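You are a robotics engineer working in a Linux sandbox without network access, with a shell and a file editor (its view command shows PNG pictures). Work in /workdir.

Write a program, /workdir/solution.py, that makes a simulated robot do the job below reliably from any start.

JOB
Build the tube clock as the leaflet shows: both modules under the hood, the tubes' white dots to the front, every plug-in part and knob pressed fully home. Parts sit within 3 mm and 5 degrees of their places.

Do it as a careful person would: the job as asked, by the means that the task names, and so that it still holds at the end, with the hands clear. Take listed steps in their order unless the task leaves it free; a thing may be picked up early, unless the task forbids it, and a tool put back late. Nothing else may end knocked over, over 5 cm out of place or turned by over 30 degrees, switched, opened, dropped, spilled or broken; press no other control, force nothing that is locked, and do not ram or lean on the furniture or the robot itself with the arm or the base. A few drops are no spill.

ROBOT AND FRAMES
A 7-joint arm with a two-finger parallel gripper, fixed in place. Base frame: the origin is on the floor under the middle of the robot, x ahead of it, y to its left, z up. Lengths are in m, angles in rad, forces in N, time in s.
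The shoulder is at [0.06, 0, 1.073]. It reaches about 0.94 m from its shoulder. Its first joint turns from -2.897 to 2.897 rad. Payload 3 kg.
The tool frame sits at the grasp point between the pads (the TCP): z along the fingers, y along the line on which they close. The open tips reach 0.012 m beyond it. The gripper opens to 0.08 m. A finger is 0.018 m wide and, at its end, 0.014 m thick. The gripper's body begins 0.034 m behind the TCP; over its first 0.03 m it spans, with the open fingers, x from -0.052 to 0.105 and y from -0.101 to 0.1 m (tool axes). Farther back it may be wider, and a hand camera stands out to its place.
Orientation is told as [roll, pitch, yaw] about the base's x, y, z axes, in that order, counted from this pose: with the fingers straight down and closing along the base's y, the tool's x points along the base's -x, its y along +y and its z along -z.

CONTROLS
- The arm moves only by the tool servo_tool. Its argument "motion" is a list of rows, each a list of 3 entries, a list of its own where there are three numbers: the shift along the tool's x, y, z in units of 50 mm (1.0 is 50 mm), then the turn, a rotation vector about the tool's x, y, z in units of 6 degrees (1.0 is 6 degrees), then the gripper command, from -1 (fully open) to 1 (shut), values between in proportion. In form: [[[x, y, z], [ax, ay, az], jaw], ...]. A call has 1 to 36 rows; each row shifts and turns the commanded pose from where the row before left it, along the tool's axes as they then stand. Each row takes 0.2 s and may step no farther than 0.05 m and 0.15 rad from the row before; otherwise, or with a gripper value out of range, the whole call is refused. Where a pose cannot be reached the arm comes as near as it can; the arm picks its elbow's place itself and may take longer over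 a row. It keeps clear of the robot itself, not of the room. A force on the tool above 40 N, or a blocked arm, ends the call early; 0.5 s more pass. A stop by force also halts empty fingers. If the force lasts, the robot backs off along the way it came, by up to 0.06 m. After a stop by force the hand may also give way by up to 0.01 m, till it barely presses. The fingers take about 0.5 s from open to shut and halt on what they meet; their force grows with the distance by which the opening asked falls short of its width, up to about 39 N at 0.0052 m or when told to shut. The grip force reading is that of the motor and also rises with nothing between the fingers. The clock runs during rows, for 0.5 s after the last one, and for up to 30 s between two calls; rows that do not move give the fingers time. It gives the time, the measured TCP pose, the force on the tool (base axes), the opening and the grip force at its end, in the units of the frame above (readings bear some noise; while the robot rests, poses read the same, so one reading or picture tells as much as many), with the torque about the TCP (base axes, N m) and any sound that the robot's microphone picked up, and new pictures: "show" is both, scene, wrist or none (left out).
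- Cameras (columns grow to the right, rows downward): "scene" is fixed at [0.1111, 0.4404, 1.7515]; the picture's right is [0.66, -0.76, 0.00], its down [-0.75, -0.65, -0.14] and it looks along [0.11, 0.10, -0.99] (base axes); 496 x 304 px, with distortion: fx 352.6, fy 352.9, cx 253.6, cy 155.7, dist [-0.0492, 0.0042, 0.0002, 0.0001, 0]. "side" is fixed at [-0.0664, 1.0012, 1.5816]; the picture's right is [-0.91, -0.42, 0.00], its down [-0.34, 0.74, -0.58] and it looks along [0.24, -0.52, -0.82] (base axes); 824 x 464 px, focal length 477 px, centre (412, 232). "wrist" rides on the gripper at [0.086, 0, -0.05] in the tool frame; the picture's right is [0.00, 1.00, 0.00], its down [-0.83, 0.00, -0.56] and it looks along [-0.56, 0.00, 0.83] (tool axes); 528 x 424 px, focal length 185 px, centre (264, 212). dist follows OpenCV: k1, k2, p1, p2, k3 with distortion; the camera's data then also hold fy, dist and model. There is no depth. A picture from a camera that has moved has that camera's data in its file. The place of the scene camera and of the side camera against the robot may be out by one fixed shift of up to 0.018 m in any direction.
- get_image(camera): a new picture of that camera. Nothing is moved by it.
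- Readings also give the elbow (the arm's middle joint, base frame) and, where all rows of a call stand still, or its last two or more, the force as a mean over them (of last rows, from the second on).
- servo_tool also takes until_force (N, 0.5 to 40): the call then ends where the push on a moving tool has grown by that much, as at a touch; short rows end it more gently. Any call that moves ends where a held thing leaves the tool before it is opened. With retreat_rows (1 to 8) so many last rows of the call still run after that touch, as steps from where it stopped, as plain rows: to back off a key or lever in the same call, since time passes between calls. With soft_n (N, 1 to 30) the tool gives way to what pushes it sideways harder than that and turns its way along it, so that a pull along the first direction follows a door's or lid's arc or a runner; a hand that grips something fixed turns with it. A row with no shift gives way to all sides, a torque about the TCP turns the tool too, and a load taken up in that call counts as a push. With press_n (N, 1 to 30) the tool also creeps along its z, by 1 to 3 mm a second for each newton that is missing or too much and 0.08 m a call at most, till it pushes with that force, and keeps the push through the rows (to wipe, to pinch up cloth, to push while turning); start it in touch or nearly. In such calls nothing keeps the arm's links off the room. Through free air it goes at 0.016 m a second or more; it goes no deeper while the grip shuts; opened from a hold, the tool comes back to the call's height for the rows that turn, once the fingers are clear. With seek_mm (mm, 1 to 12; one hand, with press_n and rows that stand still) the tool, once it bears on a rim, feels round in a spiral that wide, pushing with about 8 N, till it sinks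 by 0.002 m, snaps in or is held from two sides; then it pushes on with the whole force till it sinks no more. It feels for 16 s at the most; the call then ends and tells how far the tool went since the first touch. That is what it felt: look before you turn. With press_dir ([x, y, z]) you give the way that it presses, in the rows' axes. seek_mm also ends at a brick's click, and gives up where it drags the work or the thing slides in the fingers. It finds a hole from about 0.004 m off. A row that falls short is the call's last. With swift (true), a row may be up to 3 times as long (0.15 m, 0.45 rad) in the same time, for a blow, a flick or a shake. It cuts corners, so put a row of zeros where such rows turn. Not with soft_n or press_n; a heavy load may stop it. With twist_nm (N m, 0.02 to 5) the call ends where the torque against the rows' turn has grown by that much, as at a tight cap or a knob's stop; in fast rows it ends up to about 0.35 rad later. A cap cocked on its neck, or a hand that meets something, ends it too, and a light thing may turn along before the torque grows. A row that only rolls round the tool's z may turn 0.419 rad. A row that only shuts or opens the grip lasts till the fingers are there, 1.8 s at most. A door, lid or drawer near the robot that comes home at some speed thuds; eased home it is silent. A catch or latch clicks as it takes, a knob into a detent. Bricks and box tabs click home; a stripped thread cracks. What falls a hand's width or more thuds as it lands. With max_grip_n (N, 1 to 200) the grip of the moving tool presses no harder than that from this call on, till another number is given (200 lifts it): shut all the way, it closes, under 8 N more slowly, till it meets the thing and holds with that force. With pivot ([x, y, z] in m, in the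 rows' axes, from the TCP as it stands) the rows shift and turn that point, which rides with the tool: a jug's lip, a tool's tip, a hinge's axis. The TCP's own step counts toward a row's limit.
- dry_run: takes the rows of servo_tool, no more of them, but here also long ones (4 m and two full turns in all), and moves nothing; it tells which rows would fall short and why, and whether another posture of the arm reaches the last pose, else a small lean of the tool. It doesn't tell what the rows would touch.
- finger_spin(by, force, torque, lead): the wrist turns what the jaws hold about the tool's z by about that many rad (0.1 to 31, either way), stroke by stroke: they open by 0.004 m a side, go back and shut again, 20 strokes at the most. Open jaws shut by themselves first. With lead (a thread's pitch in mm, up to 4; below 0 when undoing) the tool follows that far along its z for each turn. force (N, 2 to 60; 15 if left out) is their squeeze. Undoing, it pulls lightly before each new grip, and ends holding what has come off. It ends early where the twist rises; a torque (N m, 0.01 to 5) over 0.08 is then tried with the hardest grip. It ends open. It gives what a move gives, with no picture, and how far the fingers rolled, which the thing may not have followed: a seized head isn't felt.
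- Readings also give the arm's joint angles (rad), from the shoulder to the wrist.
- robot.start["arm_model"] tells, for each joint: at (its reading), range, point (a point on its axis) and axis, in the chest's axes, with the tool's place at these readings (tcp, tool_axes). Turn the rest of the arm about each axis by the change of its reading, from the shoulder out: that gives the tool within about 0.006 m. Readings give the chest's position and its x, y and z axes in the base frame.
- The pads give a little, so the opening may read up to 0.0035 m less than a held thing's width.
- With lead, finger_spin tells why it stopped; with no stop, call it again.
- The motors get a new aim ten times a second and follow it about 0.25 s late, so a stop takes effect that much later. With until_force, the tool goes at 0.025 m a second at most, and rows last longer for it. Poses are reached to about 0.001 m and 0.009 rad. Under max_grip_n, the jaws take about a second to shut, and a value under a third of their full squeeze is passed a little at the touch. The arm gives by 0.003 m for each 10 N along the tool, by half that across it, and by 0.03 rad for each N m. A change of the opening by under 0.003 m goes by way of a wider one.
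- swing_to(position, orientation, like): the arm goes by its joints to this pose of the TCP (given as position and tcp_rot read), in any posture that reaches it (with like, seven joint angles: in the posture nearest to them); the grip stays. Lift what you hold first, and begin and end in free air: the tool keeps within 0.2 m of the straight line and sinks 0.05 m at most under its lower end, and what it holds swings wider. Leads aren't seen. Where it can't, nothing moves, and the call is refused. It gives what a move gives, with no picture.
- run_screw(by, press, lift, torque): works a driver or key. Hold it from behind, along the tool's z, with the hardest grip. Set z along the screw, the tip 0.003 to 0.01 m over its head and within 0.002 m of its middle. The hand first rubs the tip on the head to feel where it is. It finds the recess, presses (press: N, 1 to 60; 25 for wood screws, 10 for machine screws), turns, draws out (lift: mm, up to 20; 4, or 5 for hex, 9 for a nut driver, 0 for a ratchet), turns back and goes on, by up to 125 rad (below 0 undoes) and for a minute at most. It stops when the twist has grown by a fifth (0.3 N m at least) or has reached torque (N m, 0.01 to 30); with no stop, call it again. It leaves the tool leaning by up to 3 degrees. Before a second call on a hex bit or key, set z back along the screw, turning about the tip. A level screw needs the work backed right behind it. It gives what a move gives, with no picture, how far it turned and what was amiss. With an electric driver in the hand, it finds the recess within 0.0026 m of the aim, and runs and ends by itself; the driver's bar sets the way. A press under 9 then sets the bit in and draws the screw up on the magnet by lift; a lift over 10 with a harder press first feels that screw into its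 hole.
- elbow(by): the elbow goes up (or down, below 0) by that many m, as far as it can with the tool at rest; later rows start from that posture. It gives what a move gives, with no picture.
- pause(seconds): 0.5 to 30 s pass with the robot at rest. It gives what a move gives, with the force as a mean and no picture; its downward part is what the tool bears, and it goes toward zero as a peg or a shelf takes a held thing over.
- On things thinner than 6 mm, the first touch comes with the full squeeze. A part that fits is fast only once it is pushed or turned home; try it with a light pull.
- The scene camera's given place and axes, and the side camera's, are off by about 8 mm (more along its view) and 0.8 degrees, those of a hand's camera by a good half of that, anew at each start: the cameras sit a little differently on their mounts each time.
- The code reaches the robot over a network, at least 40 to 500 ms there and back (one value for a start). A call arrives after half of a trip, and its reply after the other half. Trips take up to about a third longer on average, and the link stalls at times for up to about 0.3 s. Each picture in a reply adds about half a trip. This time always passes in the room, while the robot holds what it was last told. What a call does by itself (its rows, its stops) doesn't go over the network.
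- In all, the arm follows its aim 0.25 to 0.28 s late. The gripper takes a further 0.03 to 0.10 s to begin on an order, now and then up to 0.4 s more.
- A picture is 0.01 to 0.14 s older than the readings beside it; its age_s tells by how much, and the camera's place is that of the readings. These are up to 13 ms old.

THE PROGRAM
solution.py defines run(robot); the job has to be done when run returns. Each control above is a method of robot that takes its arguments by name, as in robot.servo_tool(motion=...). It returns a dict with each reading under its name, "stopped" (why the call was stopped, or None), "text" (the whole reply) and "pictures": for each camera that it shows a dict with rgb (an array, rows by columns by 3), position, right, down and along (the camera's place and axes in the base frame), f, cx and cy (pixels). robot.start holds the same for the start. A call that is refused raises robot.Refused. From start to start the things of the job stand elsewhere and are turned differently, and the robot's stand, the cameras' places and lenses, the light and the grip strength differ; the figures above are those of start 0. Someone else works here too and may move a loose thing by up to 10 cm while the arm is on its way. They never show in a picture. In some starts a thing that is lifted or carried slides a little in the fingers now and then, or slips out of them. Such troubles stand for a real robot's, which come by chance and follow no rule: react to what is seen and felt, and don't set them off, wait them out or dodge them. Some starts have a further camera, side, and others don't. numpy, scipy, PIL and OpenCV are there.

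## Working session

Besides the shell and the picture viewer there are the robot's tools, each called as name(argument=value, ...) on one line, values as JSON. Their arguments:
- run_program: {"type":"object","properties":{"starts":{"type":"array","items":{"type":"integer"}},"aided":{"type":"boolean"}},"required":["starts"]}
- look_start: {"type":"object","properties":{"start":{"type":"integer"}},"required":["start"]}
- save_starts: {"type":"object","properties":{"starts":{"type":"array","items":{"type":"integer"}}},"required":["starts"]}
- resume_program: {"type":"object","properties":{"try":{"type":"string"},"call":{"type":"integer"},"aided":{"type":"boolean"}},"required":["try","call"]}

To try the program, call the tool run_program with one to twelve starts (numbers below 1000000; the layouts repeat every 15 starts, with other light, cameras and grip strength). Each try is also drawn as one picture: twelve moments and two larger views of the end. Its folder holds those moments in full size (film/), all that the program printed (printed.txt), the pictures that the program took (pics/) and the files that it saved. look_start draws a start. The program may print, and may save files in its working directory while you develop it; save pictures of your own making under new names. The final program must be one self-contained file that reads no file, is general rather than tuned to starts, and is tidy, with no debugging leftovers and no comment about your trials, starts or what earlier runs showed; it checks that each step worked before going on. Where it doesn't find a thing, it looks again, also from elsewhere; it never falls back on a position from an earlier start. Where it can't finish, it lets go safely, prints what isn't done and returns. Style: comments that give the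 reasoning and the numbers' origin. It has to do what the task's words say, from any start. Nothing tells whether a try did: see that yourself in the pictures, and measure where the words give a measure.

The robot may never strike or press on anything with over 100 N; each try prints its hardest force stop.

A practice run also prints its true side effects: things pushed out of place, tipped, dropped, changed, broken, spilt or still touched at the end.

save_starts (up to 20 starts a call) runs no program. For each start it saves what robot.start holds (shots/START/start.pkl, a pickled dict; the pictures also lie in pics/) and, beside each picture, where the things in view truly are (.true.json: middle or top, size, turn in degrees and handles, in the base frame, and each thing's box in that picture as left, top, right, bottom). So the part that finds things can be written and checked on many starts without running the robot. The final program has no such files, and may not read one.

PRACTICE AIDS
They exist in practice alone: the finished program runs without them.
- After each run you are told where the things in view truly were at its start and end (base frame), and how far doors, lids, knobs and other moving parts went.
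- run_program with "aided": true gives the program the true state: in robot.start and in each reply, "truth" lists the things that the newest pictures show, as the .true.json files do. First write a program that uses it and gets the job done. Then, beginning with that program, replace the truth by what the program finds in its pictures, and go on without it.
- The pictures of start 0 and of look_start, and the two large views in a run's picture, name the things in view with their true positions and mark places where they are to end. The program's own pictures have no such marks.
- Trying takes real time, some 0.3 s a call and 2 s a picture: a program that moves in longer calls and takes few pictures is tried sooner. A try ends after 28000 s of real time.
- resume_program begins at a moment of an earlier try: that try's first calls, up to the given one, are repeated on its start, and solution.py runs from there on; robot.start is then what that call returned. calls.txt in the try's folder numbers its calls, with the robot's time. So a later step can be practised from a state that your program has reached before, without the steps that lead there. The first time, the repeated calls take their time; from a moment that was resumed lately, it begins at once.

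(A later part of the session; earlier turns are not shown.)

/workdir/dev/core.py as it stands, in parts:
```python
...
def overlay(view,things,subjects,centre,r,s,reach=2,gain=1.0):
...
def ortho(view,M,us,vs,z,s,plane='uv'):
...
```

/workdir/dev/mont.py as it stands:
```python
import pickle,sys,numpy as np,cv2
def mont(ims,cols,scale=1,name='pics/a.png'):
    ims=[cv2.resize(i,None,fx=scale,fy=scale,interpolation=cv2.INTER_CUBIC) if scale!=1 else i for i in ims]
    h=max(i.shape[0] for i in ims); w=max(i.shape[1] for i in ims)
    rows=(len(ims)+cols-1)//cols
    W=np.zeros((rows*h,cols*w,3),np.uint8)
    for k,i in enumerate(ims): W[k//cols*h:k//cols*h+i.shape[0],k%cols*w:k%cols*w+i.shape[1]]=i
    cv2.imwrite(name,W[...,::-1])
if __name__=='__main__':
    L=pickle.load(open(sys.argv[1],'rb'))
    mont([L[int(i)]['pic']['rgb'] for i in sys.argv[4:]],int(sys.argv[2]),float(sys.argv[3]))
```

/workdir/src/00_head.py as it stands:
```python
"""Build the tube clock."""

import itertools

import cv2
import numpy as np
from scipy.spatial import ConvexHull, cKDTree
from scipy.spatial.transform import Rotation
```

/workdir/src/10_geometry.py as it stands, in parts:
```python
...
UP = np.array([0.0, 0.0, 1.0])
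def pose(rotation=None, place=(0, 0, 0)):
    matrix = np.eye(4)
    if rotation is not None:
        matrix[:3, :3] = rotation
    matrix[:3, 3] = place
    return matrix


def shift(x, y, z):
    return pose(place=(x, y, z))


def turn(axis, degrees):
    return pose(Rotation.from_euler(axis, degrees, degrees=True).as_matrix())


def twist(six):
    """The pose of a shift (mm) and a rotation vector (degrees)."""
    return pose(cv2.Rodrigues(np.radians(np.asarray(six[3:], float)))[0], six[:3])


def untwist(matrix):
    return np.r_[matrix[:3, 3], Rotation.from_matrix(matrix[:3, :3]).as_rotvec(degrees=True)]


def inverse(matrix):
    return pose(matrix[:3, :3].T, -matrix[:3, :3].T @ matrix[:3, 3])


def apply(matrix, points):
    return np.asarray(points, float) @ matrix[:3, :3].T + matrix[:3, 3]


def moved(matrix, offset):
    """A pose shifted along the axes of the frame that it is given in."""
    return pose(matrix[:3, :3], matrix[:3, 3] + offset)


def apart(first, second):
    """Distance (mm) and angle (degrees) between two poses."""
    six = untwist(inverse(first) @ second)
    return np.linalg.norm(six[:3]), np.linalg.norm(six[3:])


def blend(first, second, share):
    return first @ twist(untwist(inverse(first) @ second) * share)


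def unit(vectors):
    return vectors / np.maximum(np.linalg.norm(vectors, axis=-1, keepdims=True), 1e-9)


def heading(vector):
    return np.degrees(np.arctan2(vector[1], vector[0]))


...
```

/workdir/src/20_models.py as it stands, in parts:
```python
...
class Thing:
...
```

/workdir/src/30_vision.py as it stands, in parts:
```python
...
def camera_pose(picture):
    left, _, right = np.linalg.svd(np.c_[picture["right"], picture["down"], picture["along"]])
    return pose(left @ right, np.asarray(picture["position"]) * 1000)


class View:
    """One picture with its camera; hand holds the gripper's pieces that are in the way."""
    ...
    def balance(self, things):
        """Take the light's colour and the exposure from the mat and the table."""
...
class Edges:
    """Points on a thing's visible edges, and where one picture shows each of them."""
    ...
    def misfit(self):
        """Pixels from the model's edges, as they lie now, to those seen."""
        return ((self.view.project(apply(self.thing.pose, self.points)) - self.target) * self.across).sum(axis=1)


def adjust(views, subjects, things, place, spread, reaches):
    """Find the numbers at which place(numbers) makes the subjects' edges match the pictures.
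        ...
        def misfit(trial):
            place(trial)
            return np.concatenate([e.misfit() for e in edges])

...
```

```bash
cd /workdir
cat > src/40_arm.py <<'E'

# ---------------------------------------------------------------------------
# The arm
# ---------------------------------------------------------------------------

DOWN = pose(np.diag([-1.0, 1.0, -1.0]))  # the tool at orientation zero
STILL = [0.0, 0.0, 0.0]


def tool_pose(reply):
    rotation = Rotation.from_euler("xyz", reply["tcp_rot"]).as_matrix()
    return pose(rotation, np.array(reply["position"]) * 1000) @ DOWN


def tool_at(place, yaw, tilt=0):
    """A tool pose: the camera looks along the heading yaw, and a tilt above 0 raises it."""
    return shift(*place) @ turn("z", yaw) @ turn("y", tilt) @ DOWN


def swing_and_yaw(tool):
    """A tool's orientation as a turn about the vertical followed by a lean (degrees)."""
    axis = np.cross(UP, -tool[:3, 2])
    swing = unit(axis) * np.degrees(np.arctan2(np.linalg.norm(axis), -tool[2, 2]))
    return swing, heading((twist(np.r_[STILL, -swing]) @ tool @ DOWN)[:3, 0])


def glide(start, end, rounds=0):
    """Poses on a straight line, 45 mm and 8 degrees apart at most, with extra whole turns."""
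    (swing, yaw), (last_swing, last_yaw) = swing_and_yaw(start), swing_and_yaw(end)
    yaw_change = (last_yaw - yaw + 180) % 360 - 180 + 360 * rounds
    way = end[:3, 3] - start[:3, 3]
    angle = abs(yaw_change) + np.linalg.norm(last_swing - swing)
    count = max(1, int(np.ceil(max(np.linalg.norm(way) / 45, angle / 8))))
    return [twist(np.r_[start[:3, 3] + share * way, swing + share * (last_swing - swing)])
            @ turn("z", yaw + share * yaw_change) @ DOWN for share in np.arange(1, count + 1) / count]


class Kinematics:
    """The arm's own model of its joints, to tell beforehand how it would follow a path."""

    def __init__(self, start):
        model = start["arm_model"]
        chest = pose(np.array(start["chest axes"]).T, np.array(start["chest position"]) * 1000)
        self.zero, self.limits = np.array(model["at"]), np.array(model["range"])
        self.points = apply(chest, np.array(model["point"]) * 1000)
        self.axes = unit(np.array(model["axis"]) @ chest[:3, :3].T)
        self.tool = chest @ pose(np.array(model["tool_axes"]).T, np.array(model["tcp"]) * 1000)
        self.cross = np.cross(np.eye(3)[None], self.axes[:, None])

    def forward(self, joints):
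        """The tool's pose, and a point on each joint's axis with that axis."""
        angle = (joints - self.zero)[:, None, None]
        links = np.tile(np.eye(4), (7, 1, 1))
        links[:, :3, :3] += np.sin(angle) * self.cross + (1 - np.cos(angle)) * self.cross @ self.cross
        links[:, :3, 3] = self.points - (links[:, :3, :3] @ self.points[..., None])[..., 0]
        for i in range(1, 7):
            links[i] = links[i - 1] @ links[i]
        points = (links[:, :3, :3] @ self.points[..., None])[..., 0] + links[:, :3, 3]
        return links[6] @ self.tool, points, (links[:, :3, :3] @ self.axes[..., None])[..., 0]

    def solve(self, joints, goal):
        """The joint angles at a nearby pose, by the least motion; None at a joint's end or out of reach."""
        for _ in range(8):
            tool, points, axes = self.forward(joints)
            error = np.r_[(goal[:3, 3] - tool[:3, 3]) / 1000,
                          0.3 * cv2.Rodrigues(goal[:3, :3] @ tool[:3, :3].T)[0].ravel()]
            if np.abs(error).max() < 0.001:
                room = np.minimum(joints - self.limits[:, 0], self.limits[:, 1] - joints)
                return joints if room.min() > 0.08 else None
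            jacobian = np.vstack([np.cross(axes, (tool[:3, 3] - points) / 1000).T, 0.3 * axes.T])
            joints = joints + jacobian.T @ np.linalg.solve(jacobian @ jacobian.T + 3e-4 * np.eye(6), error)
        return None

    def follow(self, joints, path):
        """The joint angles at each pose of a path, or None if the arm can't follow it."""
        found = []
        for goal in path:
            joints = self.solve(joints, goal)
            if joints is None:
                return None
            found.append(joints)
        return found


class Arm:
    """The robot's controls in mm and poses. Rows count from the commanded pose, kept here as aim."""

    def __init__(self, robot):
        self.robot, self.kinematics = robot, Kinematics(robot.start)
        self.jaw = -1.0
        self.read(robot.start)
        self.aim = self.pose

    def read(self, reply):
        self.reply, self.pose = reply, tool_pose(reply)
        self.joints = np.array(reply["joint angles"])
        self.gap = reply["finger_gap"] * 1000
        self.force = np.array(reply.get("mean force", reply["contact_force"]))

    def move(self, path, step=45.0, rest=0, **options):
        """Go through poses in rows of step mm at most, then stand for some rows. True if not stopped."""
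        rows, last = [], self.aim
        for goal in path:
            distance, angle = apart(last, goal)
            count = max(1, int(np.ceil(max(distance / step, angle / 8.3) - 1e-6)))
            poses = [blend(last, goal, i / count) for i in range(count + 1)]
            for before, after in zip(poses, poses[1:]):
                six = untwist(inverse(before) @ after)
                rows.append((after, [(six[:3] / 50).tolist(), (six[3:] / 6).tolist(), self.jaw]))
            last = goal
        rows += [(last, [STILL, STILL, self.jaw])] * rest
        for first in range(0, len(rows), 36):
            poses, motion = zip(*rows[first:first + 36])
            self.read(self.robot.servo_tool(motion=list(motion), **options))
            if self.reply["stopped"] or "out of reach" in self.reply["text"]:
                self.aim = self.pose
                return False
            self.aim = poses[-1]
        return True

    def settle(self, goal, within=0.35):
        """Joint friction leaves the tool up to a mm off its aim: correct by the readings."""
        for _ in range(4):
            distance, angle = apart(self.pose, goal)
            if distance < within and angle < 0.5:
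                break
            self.aim = blend(self.aim, self.pose, 0.6)
            self.move([goal])

    def grip(self, gap, **options):
        self.jaw = float(np.clip(1 - gap / 40, -1, 1))
        self.move([], rest=2, **options)
E
cat > dev/exlib.py <<'E'
import pickle
class XArm(Arm):
    def __init__(s,robot):
        super().__init__(robot); s.log=[]; s.klog=[]
    def go(s,*Ts,quiet=True,step=45,**k):
        path=[];last=s.aim;q=s.joints
        for T in Ts:
            for r in (0,1,-1):
                leg=glide(last,T,r); qs=s.kinematics.follow(q,leg)
                if qs is not None: break
            else:
                print('UNREACHABLE',untwist(T).round(0),q.round(2)); return False
            path+=leg; last=T; q=qs[-1]
        q0=s.joints
        ok=s.move(path,step=step,**k)
        s.klog.append((q0,path,q,s.joints,s.pose,ok))
        if not quiet or not ok: s.say(T)
        return ok
    def say(s,T,tag=''):
        e=untwist(inverse(T)@s.pose); r=s.reply
        extra=[l for l in r['text'].split('\n') if l.split(':')[0] not in ('time_s','position','tcp_rot','contact_force','torque','finger_gap','gripper_force','joint angles','elbow','chest position','chest axes',"joints allow a turn about the tool's z of",'stops so far')]
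        print(tag,'err',e.round(1),'F',r['contact_force'],'M',r['torque'],'gap',r['finger_gap'],'t',r['time_s'],extra)
    def snap(s,tag='',show='wrist'):
        s.move([],rest=1,show=show); rep=s.reply
        s.log.append(dict(tag=tag,T=s.pose.copy(),pic=rep['pictures']['wrist'],truth=rep.get('truth'),gap=s.gap))
        s.save(); return rep
    def side(s):
        s.log.append(dict(tag='side',T=s.pose.copy(),pic=s.robot.get_image(camera='side')['pictures']['side'],gap=s.gap)); s.save()
    def save(s): pickle.dump(s.log,open('log.pkl','wb')); pickle.dump(s.klog,open('klog.pkl','wb'))
def bench(robot):
    h=[t for t in robot.start['truth'] if t['name']=='clock hood'][0]
    c=np.round(np.array(h['centre'][:2])*1000/35.355)*0+np.array(h['centre'][:2])*1000
    M=pose(place=[c[0],c[1],750])@turn('z',h['yaw'])@shift(0,70,0)
    # tool at (u,v,z); yaw 0: camera at the front; tilt>0 lifts the camera
    def tool(u,v,z,yaw=0,tilt=0): return M@tool_at((u,v,z),90+yaw,tilt)
    def eye(u,v,z,yaw=0,tilt=0): return tool(u,v,z,yaw,tilt)@shift(-86,0,50)
    return M,tool,eye
def up(T,d): return moved(T,[0,0,d])
def truth(a,name):
    print('   truth',[(t['centre'],t['yaw'],t['tilt']) for t in a.reply['truth'] if name in t['name']])
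E
cat > dev/ex4.py <<'E'
def run(robot):
    a=XArm(robot); M,tool,eye=bench(robot)
    for T in (tool(0,0,250),tool(0,0,130),tool(0,30,120,0,30),tool(50,0,120,-70),tool(-100,0,120,-70,25),tool(-50,0,120,90),tool(100,0,120,90,25),tool(0,-30,120,170),tool(130,60,100,90)):
        a.go(T); a.snap('cal')
    a.go(tool(0,60,130))
    for u in (0,-112,-144,112):
        a.go(eye(u,55,150),eye(u,55,100)); a.snap('socket'); a.go(eye(u,55,150))
    a.go(eye(-235,-15,200),eye(-235,-15,150)); a.snap('holder')
    for y in (-45,45,135): a.go(tool(-100,-80,300,y)); a.side()
    # lay the lamp down: take it with the camera high, put it down with the tool leaning the other way
    a.go(tool(-296,15,150)); a.snap('lamp')
    a.go(tool(-296,15,100,46,25),tool(-296,15,70,46,25)); a.go(tool(-296,15,45,46,25),until_force=4); a.snap('lamp')
    a.grip(0,max_grip_n=15); a.snap('lamp held')
    a.go(tool(-296,15,170,46,25),tool(-200,-130,170,46,25),tool(-100,-130,120,90,25)); a.snap('lamp held')
    a.go(tool(-100,-130,150,90,-35)); a.grip(80); a.go(tool(-100,-130,170,90,0)); a.snap('drop'); truth(a,'lamp')
    # modules and tubes from all round
    for c,yaws in (((225,-86),(-70,0,60,120)),((-225,-86),(0,60,120,180))):
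        for y in yaws:
            a.go(tool(*c,130,y)); a.go(tool(*c,60,y)); a.snap('module'); a.go(tool(*c,130,y))
    a.go(tool(300,70,130))
    for y in (0,60,120):
        a.go(tool(300,70,85,y)); a.snap('tube')
    # knob on its side
    a.go(tool(270,-21,150,90,40)); a.go(tool(270,-21,40,90,40)); a.go(tool(270,-21,21,90,40),step=5,until_force=5); a.grip(0,max_grip_n=20); print(a.gap)
    a.go(tool(270,-21,150,90,40),tool(200,-20,170,90,-30)); a.snap('knob'); a.side()
    a.grip(80); a.snap('drop'); truth(a,'knob')
E
sed -i "s/; a.grip(80); a.go(tool(-100,-130,170,90,0))/; a.go(tool(-100,-130,90,90,-35)); a.grip(80); a.go(tool(-100,-130,170,90,-35))/" dev/ex4.py
cat src/00_head.py src/10_geometry.py src/40_arm.py dev/exlib.py dev/ex4.py > solution.py
cat > dev/t.py <<'E'
from core import *
s=pickle.load(open('shots/1/start.pkl','rb')); K=Kinematics(s)
print(untwist(inverse(tool_pose(s))@K.forward(np.array(s['joint angles']))[0]))
q=np.array([1.07, -0.6, 0.358, 2.272, 0.202, 1.44, -0.229]); print(untwist(K.forward(q)[0]@DOWN),K.forward(q)[1])
t=time.time(); p=glide(tool_pose(s),tool_at((100,600,900),130,20)); print(K.follow(np.array(s['joint angles']),p)[-1],len(p),time.time()-t)
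E
python3 dev/t.py
```

```text
[-0.2  -0.33  0.29  0.03 -0.02 -0.01]
[  71.63  384.35 1201.39    0.13   -0.08   90.09] [[  60.1     0.   1072.9 ]
 [  60.1    -0.   1072.9 ]
 [ -25.6  -156.59 1333.71]
 [ -20.34  -86.67 1377.31]
 [  51.86  298.12 1408.21]
 [  51.86  298.12 1408.21]
 [  71.68  384.13 1301.39]]
[ 1.25  0.54  0.36  1.77 -0.43  1.19 -0.45] 19 0.010226011276245117
```

run_program(starts=[1], aided=true)

```text
start 1: the program ran to its end; ended at 171 s after 101 calls; force stops 1, the hardest at 40 N; side effects: none; picture: runs/007_start1/film.png
truly, at the start (base frame, m): clock hood middle [0.269, 0.368, 0.766], turned -45.0 degrees; blue power module middle [0.417, 0.198, 0.762], turned -45.0 degrees; purple timer module middle [0.099, 0.516, 0.762], turned -45.0 degrees; number tube middle [0.156, 0.679, 0.786], turned -45.0 degrees; number tube middle [0.205, 0.629, 0.786], turned -45.0 degrees; number tube middle [0.53, 0.304, 0.786], turned -45.0 degrees; number tube middle [0.58, 0.255, 0.786], turned -45.0 degrees; colon lamp middle [0.12, 0.637, 0.779], turned -89.0 degrees; brass knob middle [0.092, 0.615, 0.758], turned -45.0 degrees; brass knob middle [0.495, 0.212, 0.758], turned -45.0 degrees; clock base middle [0.361, 0.46, 0.783], turned -45.0 degrees; clock board middle [0.318, 0.417, 0.75], turned -45.0 degrees; clock leaflet middle [0.632, 0.564, 0.873], turned -35.0 degrees
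truly, at the end (base frame, m): clock hood middle [0.269, 0.368, 0.766], turned -45.0 degrees; blue power module middle [0.417, 0.198, 0.762], turned -45.0 degrees; purple timer module middle [0.099, 0.516, 0.762], turned -45.0 degrees; number tube middle [0.156, 0.679, 0.786], turned -45.0 degrees; number tube middle [0.205, 0.629, 0.786], turned -45.0 degrees; number tube middle [0.53, 0.304, 0.786], turned -45.0 degrees; number tube middle [0.58, 0.255, 0.786], turned -45.0 degrees; colon lamp middle [0.153, 0.4, 0.757], turned 120.0 degrees; brass knob middle [0.092, 0.615, 0.758], turned -45.0 degrees; brass knob middle [0.495, 0.212, 0.758], turned -45.0 degrees; clock base middle [0.361, 0.46, 0.783], turned -45.0 degrees; clock board middle [0.318, 0.417, 0.75], turned -45.0 degrees; clock leaflet middle [0.632, 0.564, 0.873], turned -35.0 degrees
   truth [([0.153, 0.4, 0.757], 120.0, 93)]
 err [ 7.  -1.3 -8.2  0.4 -0.1  0.5] F [0.2, -0.9, 1.5] M [0.14, -0.04, -0.03] gap 0.0798 t 157.8 ['stopped in row 3: the force on the tool passed its limit at 40 N (the readings are from after the stop); the commanded pose is now the measured one']
 err [ 19.   -1.3 -23.1   0.3  -0.    0.8] F [-0.4, -0.6, 1.4] M [0.18, -0.07, 0.02] gap 0.0798 t 158.9 ["stopped in row 2: the force on the tool changed by as much as was asked; the commanded pose now lies on the row's line, as far along as the tool got"]
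0.5
   truth [([0.092, 0.615, 0.758], -45.0, 0), ([0.495, 0.212, 0.758], -45.0, 0)]
```

```bash
cd /workdir; cat > dev/cal2.py <<'E'
from core import *
L=pickle.load(open('runs/007_start1/log.pkl','rb'))
V=[View(l['pic']) for l in L]
M0=pose(place=(318.2,417.2,750))@turn('z',-45)
mat,hood,table=Thing(MAT,M0),Thing(HOOD,M0@shift(0,-70,0)),Thing(TABLE,M0)
things=[table,mat,hood]
for v in V: v.balance(things)
def place(x):
    for v,l in zip(V,L):
        if l['tag']!='side': v.pose=v.given@twist(x[:6])
    mat.pose=table.pose=M0@twist([x[6],x[7],x[8],0,0,x[9]])
    hood.pose=mat.pose@twist([x[10],x[11]-70,0,0,0,x[12]])
x,q=adjust(V[:9],[mat,hood],things,place,[5]*3+[1]*3+[2,2,2,1,1,1,1],[10,6,3,2,2])
M=mat.pose
if __name__=='__main__':
    print(x,q,[(i,l['tag']) for i,l in enumerate(L)])
    for l,v in list(zip(L,V))[:6]: print(untwist(inverse(l['T'])@v.given))
    ims=[ortho(V[9],M,(-10,10),(50,70),54,20),ortho(V[9],M,(22,46),(50,70),54,16),ortho(V[10],M,(-124,-100),(50,70),32,16),ortho(V[11],M,(-154,-134),(50,70),66,20)]
    ims[0]=np.clip(ims[0]*2.,0,255).astype('u1');ims[1]=np.clip(ims[1]*2.,0,255).astype('u1')
    for i in (14,15,16): ims.append(overlay(V[i],things,[],L[i]['T'][:3,3]+[0,0,110],100,2)[::-1,::-1])
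    ims.append(np.clip(ortho(V[13],M,(-245,-220),(-30,-5),10,16)*2.,0,255).astype('u1'))
    mont(ims,4)
E
python3 dev/cal2.py
```

```text
[ 0.75  0.86 -1.19  0.09 -0.16  0.   -0.95  1.26 -0.03 -0.02  1.05 -0.03 -0.02] 0.864922206506365 [(0, 'cal'), (1, 'cal'), (2, 'cal'), (3, 'cal'), (4, 'cal'), (5, 'cal'), (6, 'cal'), (7, 'cal'), (8, 'cal'), (9, 'socket'), (10, 'socket'), (11, 'socket'), (12, 'socket'), (13, 'holder'), (14, 'side'), (15, 'side'), (16, 'side'), (17, 'lamp'), (18, 'lamp'), (19, 'lamp held'), (20, 'lamp held'), (21, 'drop'), (22, 'module'), (23, 'module'), (24, 'module'), (25, 'module'), (26, 'module'), (27, 'module'), (28, 'module'), (29, 'module'), (30, 'tube'), (31, 'tube'), (32, 'tube'), (33, 'knob'), (34, 'side'), (35, 'drop')]
[ 84.71  -0.54 -50.8  -26.89 -26.67  87.18]
[ 84.92  -0.61 -50.9  -26.91 -26.67  87.18]
[ 85.01  -0.64 -51.54 -26.84 -26.68  87.05]
[ 85.39   1.01 -50.8  -26.7  -26.68  87.13]
[ 85.37   1.08 -51.23 -26.75 -26.65  87.15]
[ 86.67  -1.39 -50.78 -26.85 -26.95  87.07]
```

View /workdir/pics/a.png

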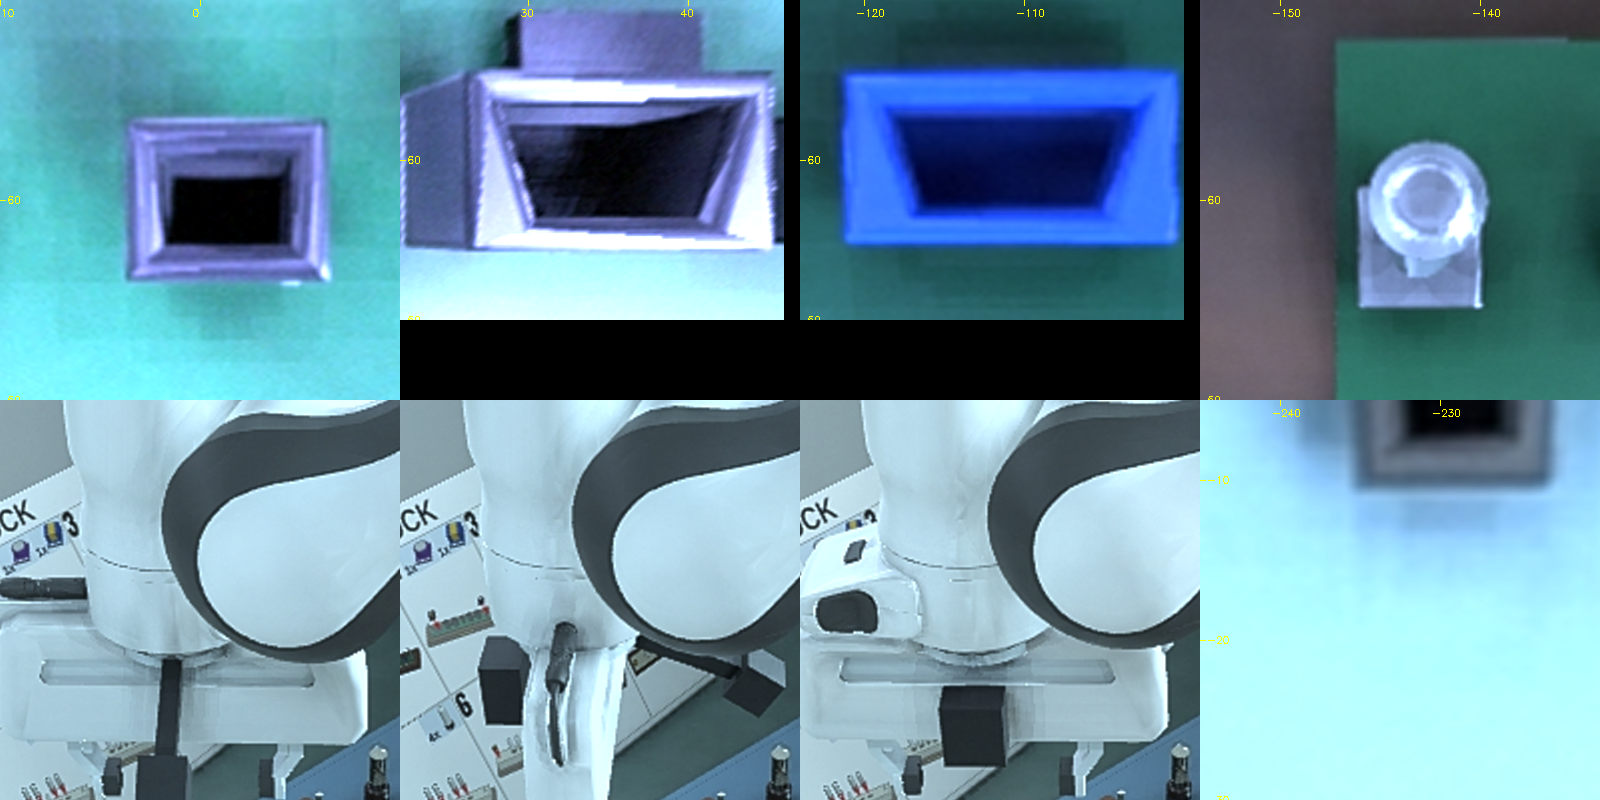

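```bash
cd /workdir; cat > dev/t.py <<'E'
from core import *
L=[l for l in pickle.load(open('runs/007_start1/log.pkl','rb')) if l['tag']!='side']
for l in L[:16]+L[19:32:2]:
    C=camera_pose(l['pic']); T=l['T']
    rel=inverse(T)@C
    print(l['tag'],T[:3,3].round(0),'d',C[:3,3]-apply(T,[86,0,-50.8]),'rot',untwist(rel)[3:], l['pic']['age_s'])
KL=pickle.load(open('runs/007_start1/klog.pkl','rb'))
K=Kinematics(pickle.load(open('shots/1/start.pkl','rb')))
for q0,path,qp,q,T,ok in KL[::4]: print(q,'pred-act',qp-q,'fk',untwist(inverse(T)@K.forward(q)[0])[:3],'err',untwist(inverse(path[-1])@T)[:3])
E
python3 dev/t.py
```

```text
cal [ 319.  417. 1000.] d [1.3  0.53 0.  ] rot [-26.89 -26.67  87.18] 0.098
cal [318. 417. 880.] d [1.2  0.33 0.1 ] rot [-26.91 -26.67  87.18] 0.074
cal [340. 439. 870.] d [1.32 0.42 0.14] rot [-26.84 -26.68  87.05] 0.107
cal [354. 383. 870.] d [0.98 0.66 0.  ] rot [-26.7  -26.68  87.13] 0.096
cal [248. 488. 870.] d [1.14 0.66 0.12] rot [-26.75 -26.65  87.15] 0.086
cal [283. 453. 870.] d [ 1.45  0.52 -0.03] rot [-26.85 -26.95  87.07] 0.081
cal [390. 347. 871.] d [1.43 0.38 0.3 ] rot [-26.92 -26.94  87.06] 0.104
cal [298. 397. 870.] d [ 1.37  0.47 -0.06] rot [-26.65 -26.94  87.08] 0.096
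cal [453. 368. 850.] d [1.42 0.29 0.33] rot [-26.88 -26.93  87.05] 0.094
socket [419. 518. 801.] d [0.98 0.   0.03] rot [-26.91 -26.8   87.12] 0.108
socket [340. 598. 801.] d [1.19 0.38 0.07] rot [-26.97 -26.73  87.09] 0.089
socket [316. 620. 800.] d [ 1.29  0.08 -0.13] rot [-26.98 -26.71  87.1 ] 0.08
socket [498. 438. 801.] d [1.19 0.28 0.27] rot [-26.98 -26.73  87.09] 0.085
holder [202. 634. 849.] d [0.99 0.38 0.07] rot [-26.98 -26.72  87.1 ] 0.101
lamp [119. 637. 900.] d [1.41 0.16 0.03] rot [-26.98 -26.74  87.1 ] 0.079
lamp [119. 637. 794.] d [1.33 0.29 0.33] rot [-26.94 -26.77  87.05] 0.096
module [417. 198. 811.] d [1.12 0.57 0.14] rot [-26.76 -26.67  87.15] 0.092
module [417. 197. 811.] d [ 1.3   0.06 -0.03] rot [-26.92 -26.92  87.1 ] 0.103
module [ 99. 515. 810.] d [1.09 0.29 0.23] rot [-26.9  -26.74  87.12] 0.106
module [ 98. 515. 810.] d [1.47 0.55 0.06] rot [-26.83 -26.95  87.02] 0.096
tube [580. 256. 836.] d [ 0.99  0.19 -0.07] rot [-26.92 -26.74  87.19] 0.097
tube [580. 255. 836.] d [1.54 0.37 0.14] rot [-26.76 -26.96  87.06] 0.075
drop [446. 262. 919.] d [1.15 0.4  0.05] rot [-26.92 -26.83  87.04] 0.096
[ 0.96 -0.08  0.05  2.36  0.01  0.86  0.23] pred-act [ 0.02 -0.   -0.02 -0.   -0.    0.    0.  ] fk [-0.16 -0.13  0.29] err [ 0.07 -0.07  0.2 ]
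[1.   0.29 0.12 2.28 0.65 0.7  1.02] pred-act [ 0.01 -0.   -0.01  0.    0.01 -0.   -0.  ] fk [0.46 0.07 0.14] err [ 0.68  0.28 -0.13]
[ 0.73  0.34  0.02  2.27 -0.02  0.54 -1.59] pred-act [-0.04  0.    0.04  0.   -0.02  0.    0.01] fk [ 0.85 -0.6  -0.68] err [-0.81 -0.46 -0.4 ]
[ 1.25  0.72 -0.12  1.76  0.13  0.67  0.27] pred-act [-0.01 -0.    0.01  0.01 -0.01 -0.    0.01] fk [0.15 0.29 0.47] err [-1.49  0.92 -1.4 ]
[ 0.94  0.63 -0.15  1.93  0.16  0.59 -0.11] pred-act [ 0.   -0.   -0.    0.01  0.   -0.    0.  ] fk [ 0.37 -0.85  0.46] err [-1.27 -1.   -0.8 ]
[ 1.66 -0.29 -0.36  2.42 -0.12  0.99 -0.2 ] pred-act [ 0.02  0.   -0.02 -0.   -0.01  0.    0.01] fk [-0.13 -0.6  -0.41] err [0.24 0.32 0.  ]
[ 1.75  0.95 -0.35  1.35  0.24  1.33 -0.23] pred-act [-0.02 -0.01  0.02  0.   -0.02 -0.    0.01] fk [-0.13 -0.28 -0.65] err [-0.03  1.01  0.76]
[ 2.05 -0.25 -0.83  2.77  0.95  0.45 -2.  ] pred-act [ 0.06 -0.02 -0.06  0.   -0.02 -0.02  0.01] fk [ 0.5  -0.05 -0.08] err [-0.16  0.17 -0.13]
[ 1.04 -0.04 -0.55  2.7  -0.05  0.47 -0.25] pred-act [ 0.05  0.   -0.04 -0.   -0.01 -0.    0.01] fk [ 0.39 -0.22  0.48] err [-0.3  -0.28 -1.1 ]
[ 1.12  0.23 -0.53  2.67  0.43  0.3  -1.64] pred-act [-0.02 -0.    0.02  0.   -0.02 -0.01  0.02] fk [ 0.32 -0.06  0.14] err [ 0.1 -0.4 -0.6]
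[ 1.35 -0.05 -0.86  2.7  -0.09  0.48 -2.31] pred-act [ 0.08 -0.   -0.08  0.   -0.02 -0.    0.01] fk [ 0.29 -0.1   0.09] err [ 0.21  0.34 -0.4 ]
[ 1.66  0.22 -0.16  2.34  0.06  0.58 -0.39] pred-act [-0.01  0.    0.01  0.   -0.   -0.    0.01] fk [ 0.2  -0.29 -0.41] err [ 0.12 -0.5  -0.3 ]
[ 1.53  0.39 -0.03  2.33  0.02  0.42 -1.4 ] pred-act [ 0.01  0.   -0.01  0.    0.02 -0.   -0.02] fk [-0.49 -0.58 -0.36] err [-0.26  0.16 -0.9 ]
[ 1.41  0.22  0.09  2.34 -0.04  0.58 -2.41] pred-act [ 0.02  0.   -0.02 -0.    0.01  0.   -0.  ] fk [-0.51 -0.35  0.14] err [-0.12  0.85 -0.2 ]
[ 0.59  0.46 -0.13  2.11  0.1   0.57 -2.5 ] pred-act [ 0.01  0.   -0.01 -0.    0.01  0.01 -0.  ] fk [-0.48 -0.21  0.32] err [-0.45 -0.43 -0.8 ]
[ 1.03  0.13 -0.58  2.35  0.68  1.   -2.39] pred-act [ 0.07  0.   -0.07  0.    0.01  0.   -0.01] fk [ 0.78 -0.16 -0.58] err [ 0.05 -0.63  0.43]
```

```bash
cd /workdir; cat > dev/cal2.py <<'E'
from core import *
MOUNT=pose(np.array([[0,1,0],[-0.827,0,-0.562],[-0.562,0,0.827]]).T,(86,0,-50.8)); u_,_,v_=np.linalg.svd(MOUNT[:3,:3]); MOUNT[:3,:3]=u_@v_
def load(run,centre,n,mode='tool'):
    L=pickle.load(open(run,'rb'))
    V=[View(l['pic']) for l in L]
    for v,l in zip(V,L):
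        v.tool=l['T'] if 'T' in l else pose(l['R'],l['p']*1000)
        if l['tag'] not in('side','under') and mode=='tool': v.given=v.tool@MOUNT
    M0=pose(place=centre)@turn('z',-45)
    mat,hood,table=Thing(MAT,M0),Thing(HOOD,M0@shift(0,-70,0)),Thing(TABLE,M0)
    things=[table,mat,hood]
    for v in V: v.balance(things)
    def place(x):
        for v,l in zip(V,L):
            if l['tag']!='side': v.pose=v.given@twist(x[:6])
        mat.pose=table.pose=M0@twist([x[6],x[7],x[8],x[13],x[14],x[9]])
        hood.pose=mat.pose@twist([x[10],x[11]-70,0,0,0,x[12]])
    x,q=adjust(V[:n],[mat,hood],things,place,[5]*3+[1]*3+[2,2,2,1,1,1,1,.2,.2],[10,6,3,2,2])
    e=np.concatenate([(lambda E:E.misfit()[E.weight>0])(Edges(v,hood,things,2)) for v in V[:n]])
    print(mode,x,round(q,3),np.median(np.abs(e)).round(3))
    return L,V,things
if __name__=='__main__':
    load('runs/007_start1/log.pkl',(318.2,417.2,750),9,'cam')
    L,V,things=load('runs/007_start1/log.pkl',(318.2,417.2,750),9)
    L0,V0,th0=load('runs/003_start1/log.pkl',(318.2,417.2,750),11,'cam')
    M=things[2].pose@shift(0,70,0); Mb=th0[2].pose@shift(0,70,0)
    ims=[ortho(V0[13],Mb@shift(300,70,0),(-20,20),(-5,75),0,6,'uz'),ortho(V0[15],Mb@shift(-296,15,0),(-20,20),(-5,75),0,6,'uz')]
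    c=apply(inverse(M),[153,400,757]); P=M@shift(c[0],c[1],0)@turn('z',165)
    ims.append(ortho(V[21],P,(-20,20),(-40,40),7,6))
    ims.append(np.vstack([ortho(V[23],M@shift(225,-86,0),(-20,20),(-20,20),23,6),ortho(V[23],M@shift(225,-86,0),(-20,20),(-20,20),11.6,6)]))
    ims.append(np.vstack([ortho(V[26],M@shift(-225,-86,0),(-20,20),(-20,20),22,6),ortho(V[26],M@shift(-225,-86,0),(-20,20),(-20,20),11.6,6)]))
    ims.append(np.vstack([overlay(V[i],things,[],apply(M,[225,-86,12]),40,3) for i in (22,25)]))
    ims.append(np.vstack([overlay(V[i],things,[],apply(M,[-225,-86,12]),40,3) for i in (27,29)]))
    mont(ims,7)
    mont([np.clip(V[i].rgb[190:]/V[i].gain,0,255).astype('u1') for i in (18,20)],2,1.5,'pics/b.png')
E
python3 dev/cal2.py
```

```text
cam [ 0.71  0.75 -1.18  0.06 -0.15 -0.01 -0.04  1.47 -0.12 -0.    0.12 -0.29 -0.05 -0.11  0.1 ] 0.867 0.161
tool [ 0.35  0.43 -1.38  0.02 -0.08 -0.03  0.21 -0.04 -0.14  0.05 -0.09 -0.06 -0.01 -0.02  0.01] 0.869 0.185
cam [-1.02  0.6  -1.4  -0.03 -0.28 -0.09  2.25  1.56 -0.07 -0.04  0.27 -0.29  0.04 -0.07 -0.07] 0.951 0.265
```

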